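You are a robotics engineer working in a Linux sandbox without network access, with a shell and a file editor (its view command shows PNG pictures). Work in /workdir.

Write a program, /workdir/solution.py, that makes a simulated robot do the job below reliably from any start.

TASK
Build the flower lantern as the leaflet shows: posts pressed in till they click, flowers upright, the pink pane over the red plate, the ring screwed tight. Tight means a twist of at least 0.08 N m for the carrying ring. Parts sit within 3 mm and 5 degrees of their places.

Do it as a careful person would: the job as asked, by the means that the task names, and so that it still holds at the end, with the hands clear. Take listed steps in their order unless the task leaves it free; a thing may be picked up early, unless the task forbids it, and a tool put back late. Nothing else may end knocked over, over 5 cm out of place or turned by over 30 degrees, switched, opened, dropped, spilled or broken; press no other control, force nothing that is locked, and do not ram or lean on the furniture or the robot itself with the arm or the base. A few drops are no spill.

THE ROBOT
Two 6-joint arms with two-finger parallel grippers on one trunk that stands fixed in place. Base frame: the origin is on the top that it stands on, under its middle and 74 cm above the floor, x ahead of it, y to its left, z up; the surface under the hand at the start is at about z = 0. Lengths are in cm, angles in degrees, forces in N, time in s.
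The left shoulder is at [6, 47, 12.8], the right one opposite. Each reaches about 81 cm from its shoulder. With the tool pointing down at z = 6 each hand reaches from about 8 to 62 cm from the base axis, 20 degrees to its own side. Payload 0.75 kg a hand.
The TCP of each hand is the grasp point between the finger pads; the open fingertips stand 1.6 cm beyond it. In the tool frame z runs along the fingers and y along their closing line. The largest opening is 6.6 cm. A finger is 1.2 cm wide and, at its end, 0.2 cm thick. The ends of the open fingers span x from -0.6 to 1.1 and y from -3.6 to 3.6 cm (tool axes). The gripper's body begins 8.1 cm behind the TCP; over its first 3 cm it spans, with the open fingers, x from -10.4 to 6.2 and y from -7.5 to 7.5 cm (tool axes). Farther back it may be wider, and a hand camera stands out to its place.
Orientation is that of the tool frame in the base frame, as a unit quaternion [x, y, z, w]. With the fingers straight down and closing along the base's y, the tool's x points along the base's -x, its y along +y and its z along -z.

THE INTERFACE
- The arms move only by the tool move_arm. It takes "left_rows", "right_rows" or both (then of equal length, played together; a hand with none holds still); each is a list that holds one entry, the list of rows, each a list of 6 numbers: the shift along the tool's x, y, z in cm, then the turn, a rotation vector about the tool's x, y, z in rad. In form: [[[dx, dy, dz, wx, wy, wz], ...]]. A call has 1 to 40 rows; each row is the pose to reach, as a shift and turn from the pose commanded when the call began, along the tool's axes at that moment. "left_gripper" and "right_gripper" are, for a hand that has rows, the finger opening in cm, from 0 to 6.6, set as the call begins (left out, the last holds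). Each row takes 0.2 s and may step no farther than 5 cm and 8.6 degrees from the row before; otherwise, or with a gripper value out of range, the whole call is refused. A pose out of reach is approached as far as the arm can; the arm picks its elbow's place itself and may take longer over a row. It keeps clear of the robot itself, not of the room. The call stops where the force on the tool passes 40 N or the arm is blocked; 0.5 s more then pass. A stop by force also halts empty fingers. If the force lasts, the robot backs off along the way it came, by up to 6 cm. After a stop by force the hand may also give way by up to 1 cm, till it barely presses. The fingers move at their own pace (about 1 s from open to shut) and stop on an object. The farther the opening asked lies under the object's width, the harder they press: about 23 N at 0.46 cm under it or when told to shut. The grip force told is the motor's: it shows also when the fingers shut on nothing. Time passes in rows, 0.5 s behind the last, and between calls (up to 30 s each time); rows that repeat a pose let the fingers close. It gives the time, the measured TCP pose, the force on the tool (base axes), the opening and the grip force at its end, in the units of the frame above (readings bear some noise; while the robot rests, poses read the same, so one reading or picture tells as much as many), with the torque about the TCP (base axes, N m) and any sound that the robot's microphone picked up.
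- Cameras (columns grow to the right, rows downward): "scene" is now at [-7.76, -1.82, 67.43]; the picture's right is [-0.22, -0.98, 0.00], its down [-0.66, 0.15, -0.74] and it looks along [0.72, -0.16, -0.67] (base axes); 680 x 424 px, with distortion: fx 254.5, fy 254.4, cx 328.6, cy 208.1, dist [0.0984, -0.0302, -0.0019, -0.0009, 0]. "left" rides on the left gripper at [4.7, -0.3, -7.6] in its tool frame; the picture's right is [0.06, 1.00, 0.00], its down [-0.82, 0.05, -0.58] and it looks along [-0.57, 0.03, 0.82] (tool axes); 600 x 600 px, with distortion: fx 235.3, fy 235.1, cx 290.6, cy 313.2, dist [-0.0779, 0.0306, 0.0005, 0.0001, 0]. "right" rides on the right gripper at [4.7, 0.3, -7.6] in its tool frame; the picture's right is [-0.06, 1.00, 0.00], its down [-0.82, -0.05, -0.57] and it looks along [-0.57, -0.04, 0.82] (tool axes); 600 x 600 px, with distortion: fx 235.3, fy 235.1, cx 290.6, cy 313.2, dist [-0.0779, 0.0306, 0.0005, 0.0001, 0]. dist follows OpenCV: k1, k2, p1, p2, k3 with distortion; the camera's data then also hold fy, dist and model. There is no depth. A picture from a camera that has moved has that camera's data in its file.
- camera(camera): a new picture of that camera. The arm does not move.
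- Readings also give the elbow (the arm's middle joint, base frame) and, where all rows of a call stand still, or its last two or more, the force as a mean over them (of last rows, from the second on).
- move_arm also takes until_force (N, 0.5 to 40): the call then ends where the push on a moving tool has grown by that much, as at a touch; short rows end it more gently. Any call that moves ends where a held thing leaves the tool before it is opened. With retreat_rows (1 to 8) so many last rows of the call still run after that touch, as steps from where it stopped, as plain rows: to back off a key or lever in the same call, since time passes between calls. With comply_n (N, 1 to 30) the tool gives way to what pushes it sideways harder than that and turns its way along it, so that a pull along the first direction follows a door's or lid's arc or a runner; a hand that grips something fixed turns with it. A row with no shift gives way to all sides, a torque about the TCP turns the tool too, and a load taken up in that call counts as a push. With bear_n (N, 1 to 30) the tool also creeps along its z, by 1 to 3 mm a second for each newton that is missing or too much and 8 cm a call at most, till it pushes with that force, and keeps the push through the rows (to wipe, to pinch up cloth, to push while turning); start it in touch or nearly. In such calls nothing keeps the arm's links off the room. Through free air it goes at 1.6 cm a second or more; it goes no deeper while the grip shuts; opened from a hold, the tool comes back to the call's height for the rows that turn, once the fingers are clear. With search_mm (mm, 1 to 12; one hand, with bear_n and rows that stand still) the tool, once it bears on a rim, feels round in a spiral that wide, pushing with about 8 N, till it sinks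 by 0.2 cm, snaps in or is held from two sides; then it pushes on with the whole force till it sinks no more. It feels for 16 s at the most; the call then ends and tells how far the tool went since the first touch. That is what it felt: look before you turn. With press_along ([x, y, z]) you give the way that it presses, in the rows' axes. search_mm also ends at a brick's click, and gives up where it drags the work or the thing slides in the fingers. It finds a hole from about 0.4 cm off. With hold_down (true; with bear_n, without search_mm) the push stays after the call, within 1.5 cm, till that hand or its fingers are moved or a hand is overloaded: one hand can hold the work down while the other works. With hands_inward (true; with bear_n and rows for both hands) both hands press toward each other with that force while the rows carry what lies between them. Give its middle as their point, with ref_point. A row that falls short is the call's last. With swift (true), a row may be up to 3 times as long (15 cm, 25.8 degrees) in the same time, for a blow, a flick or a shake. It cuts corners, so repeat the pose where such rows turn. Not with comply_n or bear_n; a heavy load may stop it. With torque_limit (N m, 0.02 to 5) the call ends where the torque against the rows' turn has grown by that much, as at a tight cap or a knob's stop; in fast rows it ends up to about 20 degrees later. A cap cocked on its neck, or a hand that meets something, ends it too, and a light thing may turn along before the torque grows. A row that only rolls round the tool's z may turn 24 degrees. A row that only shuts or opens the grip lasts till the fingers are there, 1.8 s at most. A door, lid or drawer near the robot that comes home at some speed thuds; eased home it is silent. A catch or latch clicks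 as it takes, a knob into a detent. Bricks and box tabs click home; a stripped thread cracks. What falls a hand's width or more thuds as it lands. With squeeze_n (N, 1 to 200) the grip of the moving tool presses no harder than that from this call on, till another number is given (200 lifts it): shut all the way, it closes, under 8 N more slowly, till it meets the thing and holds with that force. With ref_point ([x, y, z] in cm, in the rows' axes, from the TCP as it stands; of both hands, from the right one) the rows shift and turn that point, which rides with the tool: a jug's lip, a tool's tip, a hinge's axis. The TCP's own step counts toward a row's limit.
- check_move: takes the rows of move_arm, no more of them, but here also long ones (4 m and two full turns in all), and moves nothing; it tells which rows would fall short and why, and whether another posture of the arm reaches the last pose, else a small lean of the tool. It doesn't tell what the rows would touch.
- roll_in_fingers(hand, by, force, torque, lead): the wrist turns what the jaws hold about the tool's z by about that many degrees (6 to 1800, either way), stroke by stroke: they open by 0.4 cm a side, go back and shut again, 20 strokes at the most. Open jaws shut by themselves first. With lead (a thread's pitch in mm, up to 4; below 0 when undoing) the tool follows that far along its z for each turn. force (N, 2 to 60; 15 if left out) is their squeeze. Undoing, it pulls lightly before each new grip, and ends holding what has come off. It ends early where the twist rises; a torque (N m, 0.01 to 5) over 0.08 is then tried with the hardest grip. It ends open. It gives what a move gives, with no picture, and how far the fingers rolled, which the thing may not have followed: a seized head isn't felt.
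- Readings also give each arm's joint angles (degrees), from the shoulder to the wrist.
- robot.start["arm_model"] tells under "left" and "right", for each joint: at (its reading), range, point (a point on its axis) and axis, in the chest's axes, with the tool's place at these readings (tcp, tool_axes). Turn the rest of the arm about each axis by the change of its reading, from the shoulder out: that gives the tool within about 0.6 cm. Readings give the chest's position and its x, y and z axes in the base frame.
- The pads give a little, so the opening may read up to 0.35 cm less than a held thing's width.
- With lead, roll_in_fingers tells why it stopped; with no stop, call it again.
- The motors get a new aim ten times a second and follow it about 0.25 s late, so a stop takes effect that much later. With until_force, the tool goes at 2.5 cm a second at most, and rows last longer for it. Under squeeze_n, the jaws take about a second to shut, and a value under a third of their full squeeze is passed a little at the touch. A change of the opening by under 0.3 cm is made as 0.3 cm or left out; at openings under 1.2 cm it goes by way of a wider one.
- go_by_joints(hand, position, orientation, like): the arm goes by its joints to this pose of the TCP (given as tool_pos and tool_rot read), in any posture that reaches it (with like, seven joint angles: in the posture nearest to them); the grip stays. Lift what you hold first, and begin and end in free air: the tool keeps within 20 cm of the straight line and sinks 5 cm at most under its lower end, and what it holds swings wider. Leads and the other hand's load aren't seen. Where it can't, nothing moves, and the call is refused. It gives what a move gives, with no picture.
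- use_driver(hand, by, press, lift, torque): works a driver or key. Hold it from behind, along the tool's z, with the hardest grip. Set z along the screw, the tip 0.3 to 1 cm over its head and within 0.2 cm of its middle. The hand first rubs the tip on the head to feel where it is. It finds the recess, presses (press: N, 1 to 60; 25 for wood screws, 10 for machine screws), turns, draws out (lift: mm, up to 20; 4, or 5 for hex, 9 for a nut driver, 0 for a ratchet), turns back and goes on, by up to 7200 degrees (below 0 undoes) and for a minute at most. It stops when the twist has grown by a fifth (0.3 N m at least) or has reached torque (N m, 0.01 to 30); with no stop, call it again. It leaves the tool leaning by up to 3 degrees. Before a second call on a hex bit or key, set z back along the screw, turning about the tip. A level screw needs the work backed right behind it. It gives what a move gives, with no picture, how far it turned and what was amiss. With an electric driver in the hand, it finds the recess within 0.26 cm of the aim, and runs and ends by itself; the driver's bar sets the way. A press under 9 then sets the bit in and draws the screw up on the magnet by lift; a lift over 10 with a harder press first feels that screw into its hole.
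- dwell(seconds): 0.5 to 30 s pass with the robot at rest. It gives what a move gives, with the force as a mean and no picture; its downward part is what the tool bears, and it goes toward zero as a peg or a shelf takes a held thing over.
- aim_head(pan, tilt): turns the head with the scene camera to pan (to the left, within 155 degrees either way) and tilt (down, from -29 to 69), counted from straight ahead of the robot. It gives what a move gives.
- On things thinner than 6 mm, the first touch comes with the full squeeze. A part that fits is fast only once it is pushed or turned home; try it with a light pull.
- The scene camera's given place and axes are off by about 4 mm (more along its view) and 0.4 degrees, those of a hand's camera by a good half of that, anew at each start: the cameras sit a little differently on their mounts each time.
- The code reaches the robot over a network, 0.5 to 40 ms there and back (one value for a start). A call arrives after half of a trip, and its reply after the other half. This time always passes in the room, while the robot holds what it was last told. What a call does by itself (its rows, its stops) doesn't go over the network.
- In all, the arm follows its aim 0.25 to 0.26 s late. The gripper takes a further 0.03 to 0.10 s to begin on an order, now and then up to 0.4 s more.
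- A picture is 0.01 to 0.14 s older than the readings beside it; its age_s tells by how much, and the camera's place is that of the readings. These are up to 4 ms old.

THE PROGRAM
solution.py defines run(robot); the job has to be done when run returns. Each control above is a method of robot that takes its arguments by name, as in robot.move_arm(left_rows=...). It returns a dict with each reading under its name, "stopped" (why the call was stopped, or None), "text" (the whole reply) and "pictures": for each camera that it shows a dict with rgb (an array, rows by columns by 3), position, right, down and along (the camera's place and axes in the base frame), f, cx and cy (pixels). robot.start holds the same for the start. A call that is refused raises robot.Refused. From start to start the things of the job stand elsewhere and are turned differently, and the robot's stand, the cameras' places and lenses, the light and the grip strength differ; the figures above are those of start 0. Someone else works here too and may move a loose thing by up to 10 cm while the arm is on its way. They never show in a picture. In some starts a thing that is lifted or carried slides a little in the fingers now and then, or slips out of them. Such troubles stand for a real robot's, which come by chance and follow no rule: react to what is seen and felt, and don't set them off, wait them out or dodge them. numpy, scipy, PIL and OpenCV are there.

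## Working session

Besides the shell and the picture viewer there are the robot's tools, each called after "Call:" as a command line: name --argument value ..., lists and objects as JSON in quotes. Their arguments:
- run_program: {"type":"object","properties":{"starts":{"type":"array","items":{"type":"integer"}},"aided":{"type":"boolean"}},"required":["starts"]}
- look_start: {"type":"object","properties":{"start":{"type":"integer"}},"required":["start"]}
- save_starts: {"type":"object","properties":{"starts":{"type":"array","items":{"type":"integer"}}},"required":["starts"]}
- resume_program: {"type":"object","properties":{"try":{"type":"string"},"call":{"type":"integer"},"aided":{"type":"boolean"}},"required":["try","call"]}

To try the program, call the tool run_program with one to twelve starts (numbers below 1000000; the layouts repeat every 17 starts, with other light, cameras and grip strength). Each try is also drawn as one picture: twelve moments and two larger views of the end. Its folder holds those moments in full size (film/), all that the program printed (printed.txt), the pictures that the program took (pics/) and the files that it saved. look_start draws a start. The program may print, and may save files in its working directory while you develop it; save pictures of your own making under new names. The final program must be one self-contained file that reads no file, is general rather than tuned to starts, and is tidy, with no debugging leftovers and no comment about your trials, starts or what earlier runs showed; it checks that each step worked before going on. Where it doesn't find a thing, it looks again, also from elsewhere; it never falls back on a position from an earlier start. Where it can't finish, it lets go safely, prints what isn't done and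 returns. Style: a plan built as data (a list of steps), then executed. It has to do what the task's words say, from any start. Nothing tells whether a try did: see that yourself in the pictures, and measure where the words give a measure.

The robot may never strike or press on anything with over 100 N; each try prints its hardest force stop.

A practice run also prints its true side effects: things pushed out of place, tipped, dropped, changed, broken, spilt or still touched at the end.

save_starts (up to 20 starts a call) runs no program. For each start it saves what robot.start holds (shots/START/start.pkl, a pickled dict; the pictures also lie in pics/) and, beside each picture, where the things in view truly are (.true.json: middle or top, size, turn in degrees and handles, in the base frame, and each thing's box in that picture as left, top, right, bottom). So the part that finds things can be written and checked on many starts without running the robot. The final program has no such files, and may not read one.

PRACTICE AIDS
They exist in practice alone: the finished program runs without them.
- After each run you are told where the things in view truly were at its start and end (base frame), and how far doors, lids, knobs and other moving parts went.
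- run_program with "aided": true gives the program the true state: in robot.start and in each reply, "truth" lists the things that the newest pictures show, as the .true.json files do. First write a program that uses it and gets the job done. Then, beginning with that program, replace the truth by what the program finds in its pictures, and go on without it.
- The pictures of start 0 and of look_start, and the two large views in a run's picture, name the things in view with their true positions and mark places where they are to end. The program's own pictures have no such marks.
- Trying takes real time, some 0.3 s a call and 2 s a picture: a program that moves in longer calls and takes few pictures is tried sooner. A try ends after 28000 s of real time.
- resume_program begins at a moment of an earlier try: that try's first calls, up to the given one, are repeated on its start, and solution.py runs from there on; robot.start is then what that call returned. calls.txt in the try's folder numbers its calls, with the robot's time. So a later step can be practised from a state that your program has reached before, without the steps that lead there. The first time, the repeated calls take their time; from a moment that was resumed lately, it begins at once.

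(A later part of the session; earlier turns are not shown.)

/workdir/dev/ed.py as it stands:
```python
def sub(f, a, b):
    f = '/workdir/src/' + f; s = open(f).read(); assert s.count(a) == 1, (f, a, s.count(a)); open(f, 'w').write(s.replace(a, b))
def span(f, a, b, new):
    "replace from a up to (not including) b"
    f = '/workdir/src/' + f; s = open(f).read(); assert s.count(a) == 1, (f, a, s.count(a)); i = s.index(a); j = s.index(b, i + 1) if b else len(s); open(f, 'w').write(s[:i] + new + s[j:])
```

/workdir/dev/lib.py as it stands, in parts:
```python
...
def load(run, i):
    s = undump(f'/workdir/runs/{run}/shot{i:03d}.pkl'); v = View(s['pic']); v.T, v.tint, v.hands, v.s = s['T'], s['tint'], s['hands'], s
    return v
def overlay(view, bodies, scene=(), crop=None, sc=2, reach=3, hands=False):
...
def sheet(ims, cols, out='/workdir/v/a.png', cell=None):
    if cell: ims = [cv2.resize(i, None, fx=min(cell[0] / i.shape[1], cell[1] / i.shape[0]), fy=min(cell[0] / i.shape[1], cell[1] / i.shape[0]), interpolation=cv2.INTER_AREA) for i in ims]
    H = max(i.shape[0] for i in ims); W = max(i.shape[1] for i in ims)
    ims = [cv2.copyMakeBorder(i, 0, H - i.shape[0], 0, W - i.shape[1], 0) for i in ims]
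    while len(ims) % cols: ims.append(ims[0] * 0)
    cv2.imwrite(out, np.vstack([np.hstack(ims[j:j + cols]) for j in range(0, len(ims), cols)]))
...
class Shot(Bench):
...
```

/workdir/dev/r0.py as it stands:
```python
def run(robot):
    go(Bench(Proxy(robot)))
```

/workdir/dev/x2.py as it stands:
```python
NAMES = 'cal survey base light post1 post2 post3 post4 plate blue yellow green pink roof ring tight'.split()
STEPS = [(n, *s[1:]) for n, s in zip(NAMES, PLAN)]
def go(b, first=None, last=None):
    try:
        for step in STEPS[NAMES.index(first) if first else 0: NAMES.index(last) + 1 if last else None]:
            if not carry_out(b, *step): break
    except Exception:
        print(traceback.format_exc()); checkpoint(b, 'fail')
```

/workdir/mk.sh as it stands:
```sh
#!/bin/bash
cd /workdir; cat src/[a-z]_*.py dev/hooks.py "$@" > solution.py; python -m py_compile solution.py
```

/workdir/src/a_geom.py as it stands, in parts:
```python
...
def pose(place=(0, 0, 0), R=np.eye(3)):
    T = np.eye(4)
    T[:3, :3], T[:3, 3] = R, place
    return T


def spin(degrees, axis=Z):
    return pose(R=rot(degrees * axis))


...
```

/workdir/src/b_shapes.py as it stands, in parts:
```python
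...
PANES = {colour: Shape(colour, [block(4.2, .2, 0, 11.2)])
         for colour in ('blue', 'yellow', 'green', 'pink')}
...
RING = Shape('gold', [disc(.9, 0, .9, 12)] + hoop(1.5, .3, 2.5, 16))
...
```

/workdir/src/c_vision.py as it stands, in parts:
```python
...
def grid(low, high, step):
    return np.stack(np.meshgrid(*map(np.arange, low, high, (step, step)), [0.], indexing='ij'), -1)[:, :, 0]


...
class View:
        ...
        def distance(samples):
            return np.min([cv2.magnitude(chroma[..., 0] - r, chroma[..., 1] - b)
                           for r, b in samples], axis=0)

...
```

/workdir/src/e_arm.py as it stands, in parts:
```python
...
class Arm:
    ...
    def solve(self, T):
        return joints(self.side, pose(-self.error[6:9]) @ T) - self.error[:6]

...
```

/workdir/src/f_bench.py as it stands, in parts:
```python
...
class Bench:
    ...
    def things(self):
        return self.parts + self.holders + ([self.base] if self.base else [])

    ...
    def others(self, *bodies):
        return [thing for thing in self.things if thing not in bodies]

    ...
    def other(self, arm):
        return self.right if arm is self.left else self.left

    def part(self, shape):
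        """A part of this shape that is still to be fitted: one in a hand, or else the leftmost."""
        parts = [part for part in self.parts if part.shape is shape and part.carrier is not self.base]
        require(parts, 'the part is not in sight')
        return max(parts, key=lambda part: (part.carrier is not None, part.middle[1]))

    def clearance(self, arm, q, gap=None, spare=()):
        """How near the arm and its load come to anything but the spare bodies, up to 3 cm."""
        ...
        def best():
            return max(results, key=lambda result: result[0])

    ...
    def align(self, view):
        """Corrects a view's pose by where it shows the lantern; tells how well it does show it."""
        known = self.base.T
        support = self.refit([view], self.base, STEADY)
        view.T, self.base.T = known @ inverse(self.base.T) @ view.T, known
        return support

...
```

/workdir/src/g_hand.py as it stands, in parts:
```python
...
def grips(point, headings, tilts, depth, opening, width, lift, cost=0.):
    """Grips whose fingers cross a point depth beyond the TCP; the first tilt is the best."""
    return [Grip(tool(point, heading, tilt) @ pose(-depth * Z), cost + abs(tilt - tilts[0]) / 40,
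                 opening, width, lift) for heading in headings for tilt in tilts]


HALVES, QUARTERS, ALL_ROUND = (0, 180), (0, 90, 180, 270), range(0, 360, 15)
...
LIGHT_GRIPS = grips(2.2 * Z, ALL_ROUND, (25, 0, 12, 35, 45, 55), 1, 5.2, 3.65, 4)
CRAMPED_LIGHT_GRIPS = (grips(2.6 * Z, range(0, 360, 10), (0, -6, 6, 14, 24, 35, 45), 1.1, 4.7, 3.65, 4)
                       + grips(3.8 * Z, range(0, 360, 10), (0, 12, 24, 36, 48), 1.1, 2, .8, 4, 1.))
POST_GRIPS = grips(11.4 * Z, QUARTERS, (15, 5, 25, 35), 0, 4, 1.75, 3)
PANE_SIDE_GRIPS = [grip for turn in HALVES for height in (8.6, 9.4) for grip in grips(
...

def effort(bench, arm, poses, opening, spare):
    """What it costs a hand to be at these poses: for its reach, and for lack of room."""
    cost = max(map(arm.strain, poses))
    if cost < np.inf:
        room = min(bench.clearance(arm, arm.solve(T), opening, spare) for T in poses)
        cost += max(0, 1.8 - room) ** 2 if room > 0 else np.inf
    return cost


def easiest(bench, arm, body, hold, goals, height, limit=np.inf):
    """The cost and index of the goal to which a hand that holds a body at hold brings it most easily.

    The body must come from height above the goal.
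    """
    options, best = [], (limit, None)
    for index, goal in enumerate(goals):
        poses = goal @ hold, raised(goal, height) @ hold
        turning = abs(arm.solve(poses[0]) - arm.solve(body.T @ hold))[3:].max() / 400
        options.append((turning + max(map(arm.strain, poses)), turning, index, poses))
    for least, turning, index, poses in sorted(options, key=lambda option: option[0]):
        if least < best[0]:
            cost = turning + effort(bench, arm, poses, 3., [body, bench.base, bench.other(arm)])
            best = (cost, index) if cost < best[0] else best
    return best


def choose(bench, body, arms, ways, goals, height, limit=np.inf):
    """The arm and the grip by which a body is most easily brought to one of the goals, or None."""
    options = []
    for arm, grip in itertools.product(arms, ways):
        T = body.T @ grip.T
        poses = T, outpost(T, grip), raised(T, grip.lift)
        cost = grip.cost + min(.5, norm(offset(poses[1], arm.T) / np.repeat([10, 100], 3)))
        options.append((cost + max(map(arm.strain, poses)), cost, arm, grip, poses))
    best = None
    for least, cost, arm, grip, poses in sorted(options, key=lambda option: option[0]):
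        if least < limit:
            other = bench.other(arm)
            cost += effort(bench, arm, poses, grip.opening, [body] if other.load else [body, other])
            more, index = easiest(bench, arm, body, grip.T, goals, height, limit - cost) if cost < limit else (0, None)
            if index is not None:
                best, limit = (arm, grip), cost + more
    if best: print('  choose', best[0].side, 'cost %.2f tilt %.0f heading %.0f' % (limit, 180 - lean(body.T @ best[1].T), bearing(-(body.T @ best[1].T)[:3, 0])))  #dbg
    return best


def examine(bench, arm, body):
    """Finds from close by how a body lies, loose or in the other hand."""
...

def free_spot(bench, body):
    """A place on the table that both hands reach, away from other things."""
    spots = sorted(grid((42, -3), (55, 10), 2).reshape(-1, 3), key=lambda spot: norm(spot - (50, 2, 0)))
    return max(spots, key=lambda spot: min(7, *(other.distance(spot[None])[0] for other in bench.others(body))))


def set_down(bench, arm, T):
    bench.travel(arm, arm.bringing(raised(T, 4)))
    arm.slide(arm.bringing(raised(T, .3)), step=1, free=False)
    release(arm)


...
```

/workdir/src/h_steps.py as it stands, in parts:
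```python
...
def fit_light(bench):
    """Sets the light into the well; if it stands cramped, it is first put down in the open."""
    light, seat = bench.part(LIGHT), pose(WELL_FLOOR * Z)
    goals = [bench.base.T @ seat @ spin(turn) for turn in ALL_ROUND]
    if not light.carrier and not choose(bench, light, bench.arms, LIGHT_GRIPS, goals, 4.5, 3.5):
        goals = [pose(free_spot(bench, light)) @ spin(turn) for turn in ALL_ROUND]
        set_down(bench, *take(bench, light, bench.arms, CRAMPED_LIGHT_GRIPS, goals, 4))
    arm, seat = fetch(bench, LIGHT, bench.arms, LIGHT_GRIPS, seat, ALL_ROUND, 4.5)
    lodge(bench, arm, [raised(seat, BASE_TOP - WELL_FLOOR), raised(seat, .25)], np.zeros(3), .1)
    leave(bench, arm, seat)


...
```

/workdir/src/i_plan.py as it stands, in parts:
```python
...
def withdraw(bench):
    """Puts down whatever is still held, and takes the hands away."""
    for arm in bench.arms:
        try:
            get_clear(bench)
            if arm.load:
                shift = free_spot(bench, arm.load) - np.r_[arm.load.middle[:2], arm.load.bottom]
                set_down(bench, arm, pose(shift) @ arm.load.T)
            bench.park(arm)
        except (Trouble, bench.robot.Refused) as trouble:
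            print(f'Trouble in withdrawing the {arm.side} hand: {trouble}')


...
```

```bash
cd /workdir && python - <<'EOF'
exec(open('/workdir/dev/ed.py').read())
F='g_hand.py'
span(F, "CRAMPED_LIGHT_GRIPS =", "POST_GRIPS =", """ANY_HEADING, ANY_TILT = range(0, 360, 8), sorted(range(-42, 49, 6), key=abs)
CRAMPED_LIGHT_GRIPS = (grips(2.7 * Z, ANY_HEADING, ANY_TILT, 1.2, 4.7, 3.65, 2.5)
                       + grips(3.8 * Z, ANY_HEADING, ANY_TILT, 1.2, 2, .8, 2.5, 1.))    # by the flame
""")
span(F, "def effort(", "def easiest(", '''def effort(bench, arm, poses, opening, spare, limit):
    """What it costs a hand to be at these poses, for its reach and for lack of room; it stops at a limit."""
    strain = cost = max(map(arm.strain, poses))
    for T in poses:
        if cost < limit:
            room = bench.clearance(arm, arm.solve(T), opening, spare)
            cost = max(cost, strain + max(0, 1.8 - room) ** 2) if room > 0 else np.inf
    return cost


''')
sub(F, "[body, bench.base, bench.other(arm)])", "[body, bench.base, bench.other(arm)], best[0] - turning)")
sub(F, "[body] if other.load else [body, other])", "[body] if other.load else [body, other], limit - cost)")
EOF
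S="base light" python dev/dry.py 4 11 9 10
```

```text
start 4
  choose right cost 0.57 tilt 20 heading 119
  choose right cost 0.07 tilt 20 heading 119
base calls 11 rows 50 cpu 1.2
  TROUBLE there is no way to take hold of the part [<FrameSummary file /workdir/src/h_steps.py, line 97 in fit_light>, <FrameSummary file /workdir/src/g_hand.py, line 136 in take>, <FrameSummary file /workdir/src/g_hand.py, line 104 in pick>]
light calls 0 rows 0 cpu 15.8
start 11
  choose right cost 0.52 tilt 20 heading 99
  choose right cost 0.02 tilt 20 heading 99
base calls 11 rows 38 cpu 1.1
  choose left cost 5.45 tilt 28 heading -39
  choose left cost 4.95 tilt 28 heading -39
  choose left cost 1.57 tilt 45 heading 0
  choose left cost 1.30 tilt 45 heading 0
light calls 26 rows 125 cpu 21.6
start 9
  choose right cost 0.65 tilt 20 heading 61
  choose right cost 0.15 tilt 20 heading 61
base calls 11 rows 39 cpu 1.0
  choose left cost 2.41 tilt 18 heading -174
  choose left cost 1.91 tilt 18 heading -174
  choose left cost 1.97 tilt 45 heading -15
  choose left cost 1.47 tilt 45 heading -15
light calls 26 rows 173 cpu 78.4
start 10
  choose right cost 0.86 tilt 30 heading 65
  choose right cost 0.36 tilt 30 heading 65
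base calls 11 rows 39 cpu 1.3
  choose left cost 2.31 tilt 42 heading -124
  choose left cost 2.31 tilt 42 heading -124
  choose left cost 1.81 tilt 42 heading -124
light calls 15 rows 90 cpu 10.6
```

```bash
cd /workdir && python - <<'EOF'
exec(open('/workdir/dev/ed.py').read())
F='g_hand.py'
span(F, "def free_spot(", "def set_down(", '''def free_spots(bench, body):
    """The places in the middle of the table that are farthest from other things."""
    def room(spot):
        return min(other.distance(spot[None])[0] for other in bench.others(body))

    return sorted(grid((38, -2), (55, 8), 4).reshape(-1, 3), key=room, reverse=True)[:8]


''')
sub('h_steps.py', "goals = [pose(free_spot(bench, light)) @ spin(turn) for turn in ALL_ROUND]", "goals = [pose(spot) @ spin(turn) for spot in free_spots(bench, light) for turn in ALL_ROUND[::3]]")
sub('i_plan.py', "free_spot(bench, arm.load) -", "free_spots(bench, arm.load)[0] -")
EOF
S="base light" python dev/dry.py 4 11 9
```

```text
start 4
  choose right cost 0.57 tilt 20 heading 119
  choose right cost 0.07 tilt 20 heading 119
base calls 11 rows 50 cpu 1.6
  choose left cost 3.58 tilt 6 heading 178
  choose left cost 3.08 tilt 6 heading 178
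  choose right cost 1.82 tilt 45 heading 75
  choose right cost 1.32 tilt 45 heading 75
light calls 28 rows 186 cpu 47.4
start 11
  choose right cost 0.52 tilt 20 heading 99
  choose right cost 0.02 tilt 20 heading 99
base calls 11 rows 38 cpu 1.2
  choose left cost 5.32 tilt 28 heading -39
  choose left cost 4.82 tilt 28 heading -39
  choose left cost 1.41 tilt 45 heading -15
  choose left cost 0.92 tilt 45 heading -15
light calls 26 rows 123 cpu 26.9
start 9
  choose right cost 0.65 tilt 20 heading 61
  choose right cost 0.15 tilt 20 heading 61
base calls 11 rows 39 cpu 1.3
  choose left cost 1.59 tilt 6 heading 10
  choose left cost 1.09 tilt 6 heading 10
  choose right cost 1.14 tilt 35 heading 75
  choose right cost 0.66 tilt 35 heading 75
light calls 27 rows 141 cpu 47.4
```

```bash
cd /workdir && ./mk.sh dev/x2.py dev/r0.py && wc -l solution.py
```

```text
1573 solution.py
```

Call:
run_program --starts '[3,4,9,11,0,7]' --aided true

```text
start 3: the program ran to its end; ended at 719 s after 423 calls; force stops 0; side effects: none; picture: runs/023_start3/film.png
truly, at the start (base frame, cm): lantern base middle [46.5, -8.8, 1.2], turned -46.0 degrees; flameless votive light middle [51.0, 6.2, 2.5], turned 46.0 degrees; blue flower pane middle [44.8, 20.2, 6.5], turned 94.0 degrees; yellow flower pane middle [57.5, 21.1, 6.5], turned 94.0 degrees; green flower pane middle [38.4, 19.8, 6.5], turned 94.0 degrees; pink flower pane middle [51.1, 20.7, 6.5], turned 94.0 degrees; lantern roof middle [50.8, -36.6, 4.3], turned -173.0 degrees; grooved corner post middle [40.0, -42.8, 7.5], turned 92.0 degrees; grooved corner post middle [39.8, -37.2, 7.5], turned 92.0 degrees; grooved corner post middle [39.6, -31.6, 7.5], turned 92.0 degrees; grooved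 corner post middle [39.4, -26.0, 7.5], turned 92.0 degrees; carrying ring middle [41.0, 33.3, 1.6], turned 106.0 degrees; flower lantern leaflet middle [19.4, -7.8, 13.3], turned 96.0 degrees; post rack board middle [48.7, -34.1, 1.2], turned 92.0 degrees
truly, at the end (base frame, cm): lantern base middle [41.0, -11.8, 1.2], turned -90.0 degrees; flameless votive light middle [41.0, -11.9, 3.5], turned -51.0 degrees; blue flower pane middle [45.7, -11.8, 8.0], turned 90.0 degrees; yellow flower pane middle [41.1, -7.1, 8.0], turned 0.0 degrees; green flower pane middle [41.2, -16.4, 8.0], turned 0.0 degrees; pink flower pane middle [51.2, 20.7, 6.5], turned 94.0 degrees; lantern roof middle [55.4, -33.4, 4.3], turned -173.0 degrees; grooved corner post middle [36.4, -16.5, 7.6], turned 91.0 degrees; grooved corner post middle [36.4, -7.1, 7.6], turned 91.0 degrees; grooved corner post middle [45.8, -16.5, 7.6], turned 91.0 degrees; grooved corner post middle [45.8, -7.1, 7.6], turned 91.0 degrees; carrying ring middle [41.0, 33.3, 1.6], turned 106.0 degrees; post rack board middle [48.7, -34.1, 1.2], turned 92.0 degrees; pane rack board middle [47.8, 25.5, 1.4], turned 94.0 degrees; flower lantern leaflet middle [19.4, -7.8, 13.3], turned 96.0 degrees

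start 4: the program ran to its end; ended at 969 s after 545 calls; force stops 4, the hardest at 46 N; side effects: ln right is still touched; picture: runs/023_start4/film.png
truly, at the start (base frame, cm): lantern base middle [40.5, -6.8, 1.2], turned -151.0 degrees; flameless votive light middle [57.9, 17.6, 3.4], turned -86.0 degrees; blue flower pane middle [41.0, 21.3, 6.5], turned 91.0 degrees; yellow flower pane middle [53.8, 21.6, 6.5], turned 91.0 degrees; green flower pane middle [34.6, 21.2, 6.5], turned 91.0 degrees; pink flower pane middle [47.4, 21.4, 6.5], turned 91.0 degrees; lantern roof middle [49.5, -35.1, 4.3], turned -126.0 degrees; grooved corner post middle [36.8, -41.9, 7.5], turned 79.0 degrees; grooved corner post middle [37.8, -36.4, 7.5], turned 79.0 degrees; grooved corner post middle [38.9, -30.9, 7.5], turned 79.0 degrees; grooved corner post middle [40.0, -25.4, 7.5], turned 79.0 degrees; carrying ring middle [44.1, 33.5, 1.5], turned -60.0 degrees; flower lantern leaflet middle [15.9, 0.2, 13.3], turned 90.0 degrees; pane rack board middle [44.3, 26.4, 1.4], turned 91.0 degrees; post rack board middle [47.2, -35.4, 1.2], turned 79.0 degrees
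truly, at the end (base frame, cm): lantern base middle [40.2, -10.5, 1.2], turned -180.0 degrees; blue flower pane middle [40.3, -15.3, 8.0], turned 0.0 degrees; green flower pane middle [35.5, -10.5, 8.0], turned 90.0 degrees; lantern roof middle [40.2, -10.4, 16.6], turned -89.0 degrees; grooved corner post middle [35.5, -15.3, 7.6], turned 91.0 degrees; grooved corner post middle [35.5, -5.9, 7.6], turned 91.0 degrees; carrying ring middle [44.2, 33.4, 1.5], turned -60.0 degrees; pane rack board middle [44.4, 26.4, 1.4], turned 91.0 degrees; post rack board middle [47.2, -35.4, 1.2], turned 79.0 degrees; flower lantern leaflet middle [15.9, 0.2, 13.3], turned 90.0 degrees

start 9: the program ran to its end; ended at 835 s after 495 calls; force stops 0; side effects: none; picture: runs/023_start9/film.png
truly, at the start (base frame, cm): lantern base middle [49.6, -4.9, 1.2], turned 61.0 degrees; flameless votive light middle [31.5, 1.4, 2.5], turned 178.0 degrees; blue flower pane middle [43.1, 19.0, 6.5], turned 90.0 degrees; yellow flower pane middle [55.9, 19.0, 6.5], turned 90.0 degrees; green flower pane middle [36.7, 19.0, 6.5], turned 90.0 degrees; pink flower pane middle [49.5, 19.0, 6.5], turned 90.0 degrees; lantern roof middle [50.0, -39.0, 4.3], turned 25.0 degrees; grooved corner post middle [37.3, -42.0, 7.5], turned 92.0 degrees; grooved corner post middle [37.2, -36.4, 7.5], turned 92.0 degrees; grooved corner post middle [37.0, -30.8, 7.5], turned 92.0 degrees; grooved corner post middle [36.9, -25.2, 7.5], turned 92.0 degrees; carrying ring middle [48.3, 33.2, 1.5], turned -23.0 degrees; post rack board middle [46.1, -33.3, 1.2], turned 92.0 degrees; flower lantern leaflet middle [16.8, -8.1, 13.3], turned 91.0 degrees; pane rack board middle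 [46.5, 24.0, 1.4], turned 90.0 degrees
truly, at the end (base frame, cm): lantern base middle [39.8, -12.0, 1.2], turned 90.0 degrees; blue flower pane middle [35.0, -12.1, 8.0], turned 90.0 degrees; yellow flower pane middle [39.8, -16.7, 8.0], turned 0.0 degrees; green flower pane middle [39.8, -7.3, 8.0], turned 0.0 degrees; pink flower pane middle [44.4, -12.0, 8.0], turned 90.0 degrees; lantern roof middle [50.0, -39.0, 4.3], turned 25.0 degrees; grooved corner post middle [35.1, -16.7, 7.6], turned 90.0 degrees; grooved corner post middle [35.1, -7.3, 7.6], turned 91.0 degrees; grooved corner post middle [44.5, -16.7, 7.6], turned 91.0 degrees; grooved corner post middle [44.5, -7.3, 7.6], turned 91.0 degrees; carrying ring middle [48.3, 33.2, 1.5], turned -23.0 degrees; post rack board middle [46.1, -33.3, 1.2], turned 92.0 degrees; pane rack board middle [46.5, 24.0, 1.4], turned 90.0 degrees; flower lantern leaflet middle [16.8, -8.1, 13.3], turned 91.0 degrees

start 11: the program ran to its end; ended at 903 s after 514 calls; force stops 4, the hardest at 52 N; side effects: ln right is still touched; picture: runs/023_start11/film.png
truly, at the start (base frame, cm): lantern base middle [44.0, -6.7, 1.2], turned -171.0 degrees; flameless votive light middle [61.0, 16.3, 3.0], turned 16.0 degrees; blue flower pane middle [41.8, 19.8, 6.5], turned 94.0 degrees; yellow flower pane middle [54.6, 20.6, 6.5], turned 94.0 degrees; green flower pane middle [35.4, 19.3, 6.5], turned 94.0 degrees; pink flower pane middle [48.2, 20.2, 6.5], turned 94.0 degrees; lantern roof middle [51.8, -29.8, 4.3], turned 118.0 degrees; grooved corner post middle [38.4, -41.3, 7.5], turned 86.0 degrees; grooved corner post middle [38.8, -35.7, 7.5], turned 86.0 degrees; grooved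 corner post middle [39.2, -30.1, 7.5], turned 86.0 degrees; grooved corner post middle [39.6, -24.5, 7.5], turned 86.0 degrees; carrying ring middle [42.0, 33.4, 1.5], turned -33.0 degrees; flower lantern leaflet middle [17.0, -6.9, 13.3], turned 93.0 degrees; pane rack board middle [44.9, 25.0, 1.4], turned 94.0 degrees; post rack board middle [48.0, -33.6, 1.2], turned 86.0 degrees
truly, at the end (base frame, cm): lantern base middle [40.2, -10.7, 1.2], turned 180.0 degrees; blue flower pane middle [40.2, -15.6, 8.0], turned 0.0 degrees; green flower pane middle [35.5, -10.7, 8.0], turned 90.0 degrees; lantern roof middle [40.2, -10.9, 16.6], turned 179.0 degrees; grooved corner post middle [35.5, -15.5, 7.6], turned 90.0 degrees; grooved corner post middle [35.5, -6.1, 7.6], turned 90.0 degrees; carrying ring middle [42.2, 33.3, 1.5], turned -33.0 degrees; pane rack board middle [45.1, 24.9, 1.4], turned 94.0 degrees; post rack board middle [48.0, -33.6, 1.2], turned 86.0 degrees; flower lantern leaflet middle [17.0, -6.9, 13.3], turned 93.0 degrees

start 0: the program ran to its end; ended at 1057 s after 658 calls; force stops 0; side effects: none; picture: runs/023_start0/film.png
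truly, at the start (base frame, cm): lantern base middle [42.7, -1.8, 1.2], turned 169.0 degrees; blue flower pane middle [41.5, 21.2, 6.5], turned 86.0 degrees; yellow flower pane middle [54.3, 20.4, 6.5], turned 86.0 degrees; green flower pane middle [35.1, 21.6, 6.5], turned 86.0 degrees; pink flower pane middle [47.9, 20.8, 6.5], turned 86.0 degrees; lantern roof middle [49.1, -38.2, 4.3], turned 85.0 degrees; grooved corner post middle [37.5, -43.0, 7.5], turned 86.0 degrees; grooved corner post middle [37.9, -37.4, 7.5], turned 86.0 degrees; grooved corner post middle [38.4, -31.9, 7.5], turned 86.0 degrees; grooved corner post middle [38.8, -26.3, 7.5], turned 86.0 degrees; carrying ring middle [39.6, 33.3, 3.1], turned 86.0 degrees; post rack board middle [47.1, -35.3, 1.2], turned 86.0 degrees; flower lantern leaflet middle [17.5, -8.7, 13.3], turned 90.0 degrees; pane rack board middle [45.2, 26.0, 1.4], turned 86.0 degrees
truly, at the end (base frame, cm): lantern base middle [40.8, -11.0, 1.2], turned -179.0 degrees; blue flower pane middle [40.8, -15.8, 8.0], turned 1.0 degrees; green flower pane middle [36.1, -11.1, 8.0], turned 91.0 degrees; lantern roof middle [40.9, -11.1, 16.6], turned 91.0 degrees; grooved corner post middle [36.2, -15.8, 7.6], turned 91.0 degrees; grooved corner post middle [36.1, -6.4, 7.6], turned -179.0 degrees; carrying ring middle [39.6, 33.2, 3.1], turned 83.0 degrees; pane rack board middle [45.2, 26.0, 1.4], turned 86.0 degrees; post rack board middle [47.1, -35.3, 1.2], turned 86.0 degrees; flower lantern leaflet middle [17.5, -8.7, 13.3], turned 90.0 degrees

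start 7: the program ran to its end; ended at 849 s after 505 calls; force stops 4, the hardest at 46 N; side effects: ln right is still touched; picture: runs/023_start7/film.png
truly, at the start (base frame, cm): lantern base middle [49.9, -3.7, 1.2], turned -155.0 degrees; flameless votive light middle [46.8, 45.3, 2.5], turned 129.0 degrees; blue flower pane middle [43.1, 19.0, 6.5], turned 90.0 degrees; yellow flower pane middle [55.9, 19.0, 6.5], turned 90.0 degrees; green flower pane middle [36.7, 19.0, 6.5], turned 90.0 degrees; pink flower pane middle [49.5, 19.0, 6.5], turned 90.0 degrees; lantern roof middle [52.5, -29.8, 4.3], turned -180.0 degrees; grooved corner post middle [37.3, -40.9, 7.5], turned 87.0 degrees; grooved corner post middle [37.6, -35.3, 7.5], turned 87.0 degrees; grooved corner post middle [38.0, -29.7, 7.5], turned 87.0 degrees; grooved corner post middle [38.3, -24.1, 7.5], turned 87.0 degrees; carrying ring middle [51.0, 31.5, 1.5], turned -114.0 degrees; flower lantern leaflet middle [18.3, -2.3, 13.3], turned 85.0 degrees; post rack board middle [46.8, -33.0, 1.2], turned 87.0 degrees
truly, at the end (base frame, cm): lantern base middle [40.1, -10.7, 1.2], turned -91.0 degrees; green flower pane middle [40.1, -15.5, 8.0], turned -1.0 degrees; pink flower pane middle [35.4, -10.6, 8.0], turned 89.0 degrees; lantern roof middle [40.1, -10.9, 16.6], turned 180.0 degrees; grooved corner post middle [35.4, -15.4, 7.6], turned 90.0 degrees; grooved corner post middle [35.5, -6.0, 7.6], turned 89.0 degrees; carrying ring middle [51.1, 31.4, 1.5], turned -114.0 degrees; pane rack board middle [46.7, 23.9, 1.4], turned 90.0 degrees; post rack board middle [46.8, -33.0, 1.2], turned 87.0 degrees
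```

```bash
cd /workdir; for s in 3 4 9 11 0 7; do echo "=== $s"; grep -E "^==|^Trouble|STOP|Error|clicked" runs/023_start$s/log.txt | grep -v above_ | cut -c1-150 | awk '{printf "%s; ", $0} END {print ""}' | sed 's/ call / /g; s/ clock [0-9]* real [0-9]* cpu [0-9]*//g; s/  */ /g'; tail -1 runs/023_start$s/log.txt; done
```

```text
=== 3
== cal 30; == survey 43; == base 56; == light 83; clicked True; == post1 136; clicked True; == post2 168; clicked True; == post3 208; clicked True; == post4 246; == plate 250; == blue 293; == yellow 340; Trouble in trying to green: the part does not sit in its place; == trouble382 382; Trouble in trying to green: there is no way to take hold of the part; == trouble397 397; Trouble in trying to green: there is no way to take hold of the part; == trouble410 410; Trouble in trying to green: there is no way to take hold of the part; == trouble423 423; 
== trouble423 call 423 clock 719 real 1378 cpu 197
=== 4
== cal 30; == survey 43; == base 57; == light 105; clicked True; == post1 184; clicked True; == post2 209; clicked True; == post3 232; clicked True; == post4 258; == plate 265; == blue 309; == yellow 358; == green 404; == pink 443; == roof 471; [478] STOP stopped in row 1 (left hand): the force on the tool passed its limit at 40 N (the readings are from after the stop); the commanded pose ; Trouble in trying to ring: the left arm was stopped: stopped in row 1 (left hand): the force on the tool passed its limit at 40 N (the readings are fr; == trouble478 478; [500] STOP stopped in row 1 (left hand): the force on the tool passed its limit at 40 N (the readings are from after the stop); the commanded pose ; Trouble in trying to ring: the left arm was stopped: stopped in row 1 (left hand): the force on the tool passed its limit at 40 N (the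 readings are fr; == trouble500 500; [522] STOP stopped in row 1 (left hand): the force on the tool passed its limit at 40 N (the readings are from after the stop); the commanded pose ; Trouble in trying to ring: the left arm was stopped: stopped in row 1 (left hand): the force on the tool passed its limit at 40 N (the readings are fr; == trouble522 522; [545] STOP stopped in row 1 (left hand): the force on the tool passed its limit at 46 N (the readings are from after the stop); the commanded pose ; Trouble in trying to ring: the left arm was stopped: stopped in row 1 (left hand): the force on the tool passed its limit at 46 N (the readings are fr; == trouble545 545; 
== trouble545 call 545 clock 969 real 1796 cpu 247
=== 9
== cal 30; == survey 43; == base 64; == light 109; clicked True; == post1 168; clicked True; == post2 195; clicked True; == post3 237; clicked True; == post4 263; == plate 273; == blue 314; == yellow 364; == green 407; Trouble in trying to pink: the part does not sit in its place; == trouble454 454; Trouble in trying to pink: there is no way to take hold of the part; == trouble469 469; Trouble in trying to pink: there is no way to take hold of the part; == trouble482 482; Trouble in trying to pink: there is no way to take hold of the part; == trouble495 495; 
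== trouble495 call 495 clock 835 real 1628 cpu 214
=== 11
== cal 30; == survey 43; == base 59; == light 129; clicked True; == post1 160; clicked True; == post2 186; clicked True; == post3 213; clicked True; == post4 242; == plate 249; == blue 285; == yellow 330; == green 372; == pink 410; == roof 438; [446] STOP stopped in row 1 (left hand): the force on the tool passed its limit at 52 N (the readings are from after the stop); the commanded pose ; Trouble in trying to ring: the left arm was stopped: stopped in row 1 (left hand): the force on the tool passed its limit at 52 N (the readings are fr; == trouble446 446; [468] STOP stopped in row 1 (left hand): the force on the tool passed its limit at 47 N (the readings are from after the stop); the commanded pose ; Trouble in trying to ring: the left arm was stopped: stopped in row 1 (left hand): the force on the tool passed its limit at 47 N (the readings are fr; == trouble468 468; [490] STOP stopped in row 1 (left hand): the force on the tool passed its limit at 45 N (the readings are from after the stop); the commanded pose ; Trouble in trying to ring: the left arm was stopped: stopped in row 1 (left hand): the force on the tool passed its limit at 45 N (the readings are fr; == trouble490 490; [514] STOP stopped in row 1 (left hand): the force on the tool passed its limit at 40 N (the readings are from after the stop); the commanded pose ; Trouble in trying to ring: the left arm was stopped: stopped in row 1 (left hand): the force on the tool passed its limit at 40 N (the readings are fr; == trouble514 514; 
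== trouble514 call 514 clock 903 real 1652 cpu 230
=== 0
== cal 30; == survey 43; == base 58; == light 100; clicked True; == post1 125; Trouble in trying to post2: the part does not enter its place; == trouble187 187; Trouble in trying to post2: the part does not enter its place; == trouble242 242; clicked True; == post2 270; clicked True; == post3 320; clicked True; == post4 366; == plate 373; == blue 416; == yellow 458; == green 502; == pink 546; == roof 572; Trouble in trying to ring: the fingers have missed the part; == trouble582 582; Trouble in trying to ring: the fingers have missed the part; == trouble608 608; Trouble in trying to ring: the fingers have missed the part; == trouble632 632; Trouble in trying to ring: the fingers have missed the part; == trouble658 658; 
== trouble658 call 658 clock 1057 real 1949 cpu 221
=== 7
== cal 30; == survey 44; == base 62; == light 90; clicked True; == post1 119; clicked True; == post2 148; clicked True; == post3 181; clicked True; == post4 210; == plate 214; == blue 260; == yellow 311; == green 353; == pink 396; == roof 428; [437] STOP stopped in row 1 (left hand): the force on the tool passed its limit at 44 N (the readings are from after the stop); the commanded pose ; Trouble in trying to ring: the left arm was stopped: stopped in row 1 (left hand): the force on the tool passed its limit at 44 N (the readings are fr; == trouble437 437; [461] STOP stopped in row 1 (left hand): the force on the tool passed its limit at 42 N (the readings are from after the stop); the commanded pose ; Trouble in trying to ring: the left arm was stopped: stopped in row 1 (left hand): the force on the tool passed its limit at 42 N (the readings are fr; == trouble461 461; [483] STOP stopped in row 1 (left hand): the force on the tool passed its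 limit at 46 N (the readings are from after the stop); the commanded pose ; Trouble in trying to ring: the left arm was stopped: stopped in row 1 (left hand): the force on the tool passed its limit at 46 N (the readings are fr; == trouble483 483; [505] STOP stopped in row 1 (left hand): the force on the tool passed its limit at 41 N (the readings are from after the stop); the commanded pose ; Trouble in trying to ring: the left arm was stopped: stopped in row 1 (left hand): the force on the tool passed its limit at 41 N (the readings are fr; == trouble505 505; 
== trouble505 call 505 clock 849 real 1640 cpu 216
```

```bash
cd /workdir && for s in 4 11 7 0; do echo "=== $s"; sed -n '/== roof/,/== trouble/p' runs/023_start$s/log.txt | grep -vE "^    |^  File|Traceback|^$" | cut -c1-260 | head -16; done; for s in 3 9; do echo "=== $s"; grep -B14 -m1 "^Trouble" runs/023_start$s/log.txt | cut -c1-200; done
```

```text
=== 4
== roof call 471 clock 828 real 1613 cpu 228
  choose left cost 0.70 tilt 5 heading 30
  refit gold [107] [0.76 0.78 0.75] [-0.03 -0.23 -0.09  0.12  0.33  0.23]
  refit gold [107] [0.79 0.78 0.77] [ 0.01 -0.01 -0.   -0.22  0.24 -0.35]
  examine 107 trust 0.79 gold [45.87 34.9   1.05] yaw -61.0 lean 100.6 | true c [44.1, 33.5, 1.5] yaw -60.0 tilt 101 foot [0.2, 2.9] dxy [-0.08  0.37]
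  choose left cost 0.26 tilt 6 heading 29
   [478] STOP stopped in row 1 (left hand): the force on the tool passed its limit at 40 N (the readings are from after the stop); the commanded pose is now the measured one
Trouble in trying to ring: the left arm was stopped: stopped in row 1 (left hand): the force on the tool passed its limit at 40 N (the readings are from after the stop); the commanded pose is now the measured one
<run_path>.Trouble: the left arm was stopped: stopped in row 1 (left hand): the force on the tool passed its limit at 40 N (the readings are from after the stop); the commanded pose is now the measured one
== trouble478 call 478 clock 848 real 1634 cpu 231
=== 11
== roof call 438 clock 770 real 1459 cpu 210
  choose left cost 0.71 tilt 5 heading -121
  refit gold [107] [0.79 0.81 0.78] [ 0.32 -0.31 -0.19 -0.5   0.27 -1.13]
  examine 107 trust 0.81 gold [43.15 35.3   1.  ] yaw -31.9 lean 99.2 | true c [42.1, 33.3, 1.5] yaw -33.0 tilt 101 foot [0.2, 2.9] dxy [-0.07  0.2 ]
  choose left cost 0.25 tilt 5 heading -122
   [446] STOP stopped in row 1 (left hand): the force on the tool passed its limit at 52 N (the readings are from after the stop); the commanded pose is now the measured one
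Trouble in trying to ring: the left arm was stopped: stopped in row 1 (left hand): the force on the tool passed its limit at 52 N (the readings are from after the stop); the commanded pose is now the measured one
<run_path>.Trouble: the left arm was stopped: stopped in row 1 (left hand): the force on the tool passed its limit at 52 N (the readings are from after the stop); the commanded pose is now the measured one
== trouble446 call 446 clock 786 real 1479 cpu 211
=== 7
== roof call 428 clock 729 real 1449 cpu 196
  choose left cost 0.73 tilt 6 heading -26
  refit gold [100] [0.74 0.73 0.74] [-0.09 -0.24  0.16 -1.6   0.1   0.67]
  refit gold [100] [0.74 0.74 0.72] [-0.03  0.04  0.16 -1.43  0.19  0.18]
  examine 100 trust 0.74 gold [53.24 30.61  1.28] yaw -114.9 lean 101.5 | true c [51.0, 31.5, 1.5] yaw -114.0 tilt 101 foot [0.2, 2.9] dxy [ 0.32 -0.02]
  choose left cost 0.30 tilt 7 heading -25
   [437] STOP stopped in row 1 (left hand): the force on the tool passed its limit at 44 N (the readings are from after the stop); the commanded pose is now the measured one
Trouble in trying to ring: the left arm was stopped: stopped in row 1 (left hand): the force on the tool passed its limit at 44 N (the readings are from after the stop); the commanded pose is now the measured one
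<run_path>.Trouble: the left arm was stopped: stopped in row 1 (left hand): the force on the tool passed its limit at 44 N (the readings are from after the stop); the commanded pose is now the measured one
== trouble437 call 437 clock 749 real 1475 cpu 197
=== 0
== roof call 572 clock 913 real 1758 cpu 204
  choose left cost 1.44 tilt 50 heading -1
  refit gold [130] [0.85] [ 0.79  0.12 -0.19  0.48 -0.17 -1.32]
  examine 130 trust 0.85 gold [40.07 33.34  0.71] yaw 87.0 lean 0.1 | true c [39.6, 33.3, 3.1] yaw 86.0 tilt 0 foot [0.9, 5.2] dxy [0.47 0.04]
  choose left cost 1.05 tilt 50 heading -3
  at grasp [ 0.06 -0.07 -0.07  0.22  0.1  -0.07]
  gap 2.92 23.2 [ 0.19 -0.16 -0.02  0.09 -0.27 -0.13]
Trouble in trying to ring: the fingers have missed the part
<run_path>.Trouble: the fingers have missed the part
== trouble582 call 582 clock 936 real 1781 cpu 205
=== 3
  in [ 0.15 -0.12  0.05 -0.02 -0.27 -0.5 ] [-7.3, -10.0, -5.6] [-0.08  0.83 -0.34  0.53  0.09 -0.68]
  refit wood [82] [0.96] [ 0.04 -0.06  0.01 -0.03  0.01 -0.1 ]
  refit wood [83] [0.91] [-0.44  0.18 -0.17  0.4   0.72  0.15]
  refit green [82, 83] [0.9] [-0.01 -0.02 -0.01 -0.08  0.07 -0.1 ]
  joint 0.92
  rel green [ 0.06 -4.89 15.82] lean 0.3 err [-0.04 -0.19 -0.08] tilt 0 foot [11.4, 22.7] base [41.0, -11.8, 1.2] -90.0
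  is_at [ 0.01 -0.07  0.06 -0.17 -0.11 -0.36]
  down [ 0.22 -0.2   0.41 -0.11 -0.06 -0.56] [-0.3, 0.5, 5.1] [ 0.14  0.78  0.73 -0.06 -0.65  0.01]
  refit wood [84] [0.98] [ 0.03 -0.14  0.01  0.05 -0.03  0.24]
  refit wood [85] [0.95] [-0.45  0.28 -0.16  0.33  0.74  0.06]
  refit green [84, 85] [0.81 0.82 0.84] [ 0.55 -0.03  0.01  0.26  0.18  0.06]
  joint 0.97
  rel green [ 0.56 -4.67  6.77] lean 0.9 err [ 0.36 -0.07 -0.03] tilt 0 foot [2.4, 13.6] base [41.0, -11.8, 1.2] -90.0
  is_at [ 0.51  0.12  0.01  0.26  0.15 -0.19]
Trouble in trying to green: the part does not sit in its place
=== 9
  in [-0.04  0.12 -0.18  0.46 -0.06 -0.08] [-12.5, -8.8, -5.5] [ 0.18  1.11 -1.25 -0.56  0.99  0.46]
  refit wood [95] [0.9] [-0.03  0.03  0.05  0.25  0.16 -0.31]
  refit wood [96] [0.76 0.9 ] [ 0.12  0.26 -0.08 -0.35 -0.02 -0.14]
  refit pink [95, 96] [0.88] [ 0.11 -0.01  0.03  0.13 -0.63 -0.36]
  joint 0.90
  rel pink [ 4.55 -0.18 15.6 ] lean 1.4 err [ 0.05 -0.08  0.1 ] tilt 1 foot [11.1, 22.3] base [39.9, -12.0, 1.2] 90.0
  is_at [-0.01 -0.01 -0.22  0.42 -0.94 -0.23]
  down [ 0.09  0.2   0.16  0.4  -0.4  -0.23] [2.0, 1.1, 4.9] [ 0.02  0.99 -0.2  -0.07  0.81 -0.05]
  refit wood [97] [0.94] [-0.03  0.01  0.03  0.1   0.    0.08]
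  refit wood [98] [0.73 0.91] [ 0.14  0.25 -0.1  -0.43  0.02 -0.25]
  refit pink [97, 98] [0.75 0.79 0.86] [-0.18  0.62 -0.03  2.62  0.58 -0.5 ]
  joint 0.92
  rel pink [4.57 0.31 6.76] lean 3.5 err [-0.03  0.31 -0.04] tilt 0 foot [2.4, 13.6] base [39.8, -12.0, 1.2] 90.0
  is_at [-0.19  0.65 -0.05  2.89  0.9  -1.51]
Trouble in trying to pink: the part does not sit in its place
```

```bash
cd /workdir && sed -n '471,480p' runs/023_start4/calls.txt | cut -c1-250; sed -n '/== roof/,/== trouble/p' runs/023_start4/log.txt | grep -A1 "^  File" | grep -v "^--" | cut -c1-120 | head -20; cat > dev/t.py <<'EOF'
exec(open('/workdir/dev/lib.py').read())
ims=[]
for run,i in (('023_start4',107),('023_start7',100),('023_start0',130)):
    v=load(run,i); b=Shot(v); r=b.part(RING); examine(b,None,r); ims.append(overlay(v,[r],b.things,sc=4,crop=(240,170,400,330)))
for run,i,c in (('023_start3',84,'green'),('023_start3',85,'green'),('023_start9',97,'pink'),('023_start9',98,'pink')):
    v=load(run,i); b=Shot(v); r=b.part(PANES[c]); b.align(v); ims.append(overlay(v,[r],b.things,sc=1.6,crop=(120,0,520,400)))
sheet(ims,3)
EOF
python dev/t.py
```

```text
471 829.1 s camera
472 835.5 s move_arm
473 841.7 s move_arm
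474 843.0 s move_arm
475 843.0 s camera
476 845.5 s move_arm
477 847.0 s move_arm
478 848.0 s move_arm
479 849.4 s move_arm
480 852.6 s move_arm
  File "solution.py", line 1478, in carry_out
    action(bench, *arguments)
  File "solution.py", line 1433, in fit_ring
    offer(bench, ring, LYING_RING_GRIPS, [raised(pose(MEETING), 6) @ spin(25, X) @ spin(half - 20) for half in HALVES])
  File "solution.py", line 1390, in offer
    arm, goal = take(bench, part, [bench.left], ways, goals, 0)
  File "solution.py", line 1201, in take
    pick(bench, body, arms, ways, goals, height)
  File "solution.py", line 1182, in pick
    arm.settle(body.T @ grip.T)
  File "solution.py", line 748, in settle
    self.slide(T)
  File "solution.py", line 742, in slide
    self.follow([self.solve(nudged(a, twist)) for a, b in zip((self.T, *poses), poses)
  File "solution.py", line 736, in follow
    self.send(commands, **options)
  File "solution.py", line 724, in send
    require(not self.reply['stopped'], f'the {self.side} arm was stopped: {self.reply["stopped"]}')
  File "solution.py", line 612, in require
    raise Trouble(otherwise)
  refit gold [0] [0.76 0.78 0.75] [-0.03 -0.23 -0.09  0.12  0.33  0.23]
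  refit gold [0] [0.79 0.78 0.77] [ 0.01 -0.01 -0.   -0.22  0.24 -0.35]
  examine 0 trust 0.79 gold [45.87 34.9   1.05] yaw -61.0 lean 100.6 | true c [44.1, 33.5, 1.5] yaw -60.0 tilt 101 foot [0.2, 2.9] dxy [-0.08  0.37]
  refit gold [0] [0.74 0.73 0.74] [-0.09 -0.24  0.16 -1.6   0.1   0.67]
  refit gold [0] [0.74 0.74 0.72] [-0.03  0.04  0.16 -1.43  0.19  0.18]
  examine 0 trust 0.74 gold [53.24 30.61  1.28] yaw -114.9 lean 101.5 | true c [51.0, 31.5, 1.5] yaw -114.0 tilt 101 foot [0.2, 2.9] dxy [ 0.32 -0.02]
  refit gold [0] [0.85] [ 0.79  0.12 -0.19  0.48 -0.17 -1.32]
  examine 0 trust 0.85 gold [40.07 33.34  0.71] yaw 87.0 lean 0.1 | true c [39.6, 33.3, 3.1] yaw 86.0 tilt 0 foot [0.9, 5.2] dxy [0.47 0.04]
  refit wood [0] [0.98] [ 0.03 -0.14  0.01  0.05 -0.03  0.24]
  refit wood [0] [0.95] [-0.45  0.28 -0.16  0.33  0.74  0.06]
  refit wood [0] [0.94] [-0.03  0.01  0.03  0.1   0.    0.08]
  refit wood [0] [0.73 0.91] [ 0.14  0.25 -0.1  -0.43  0.02 -0.25]
```

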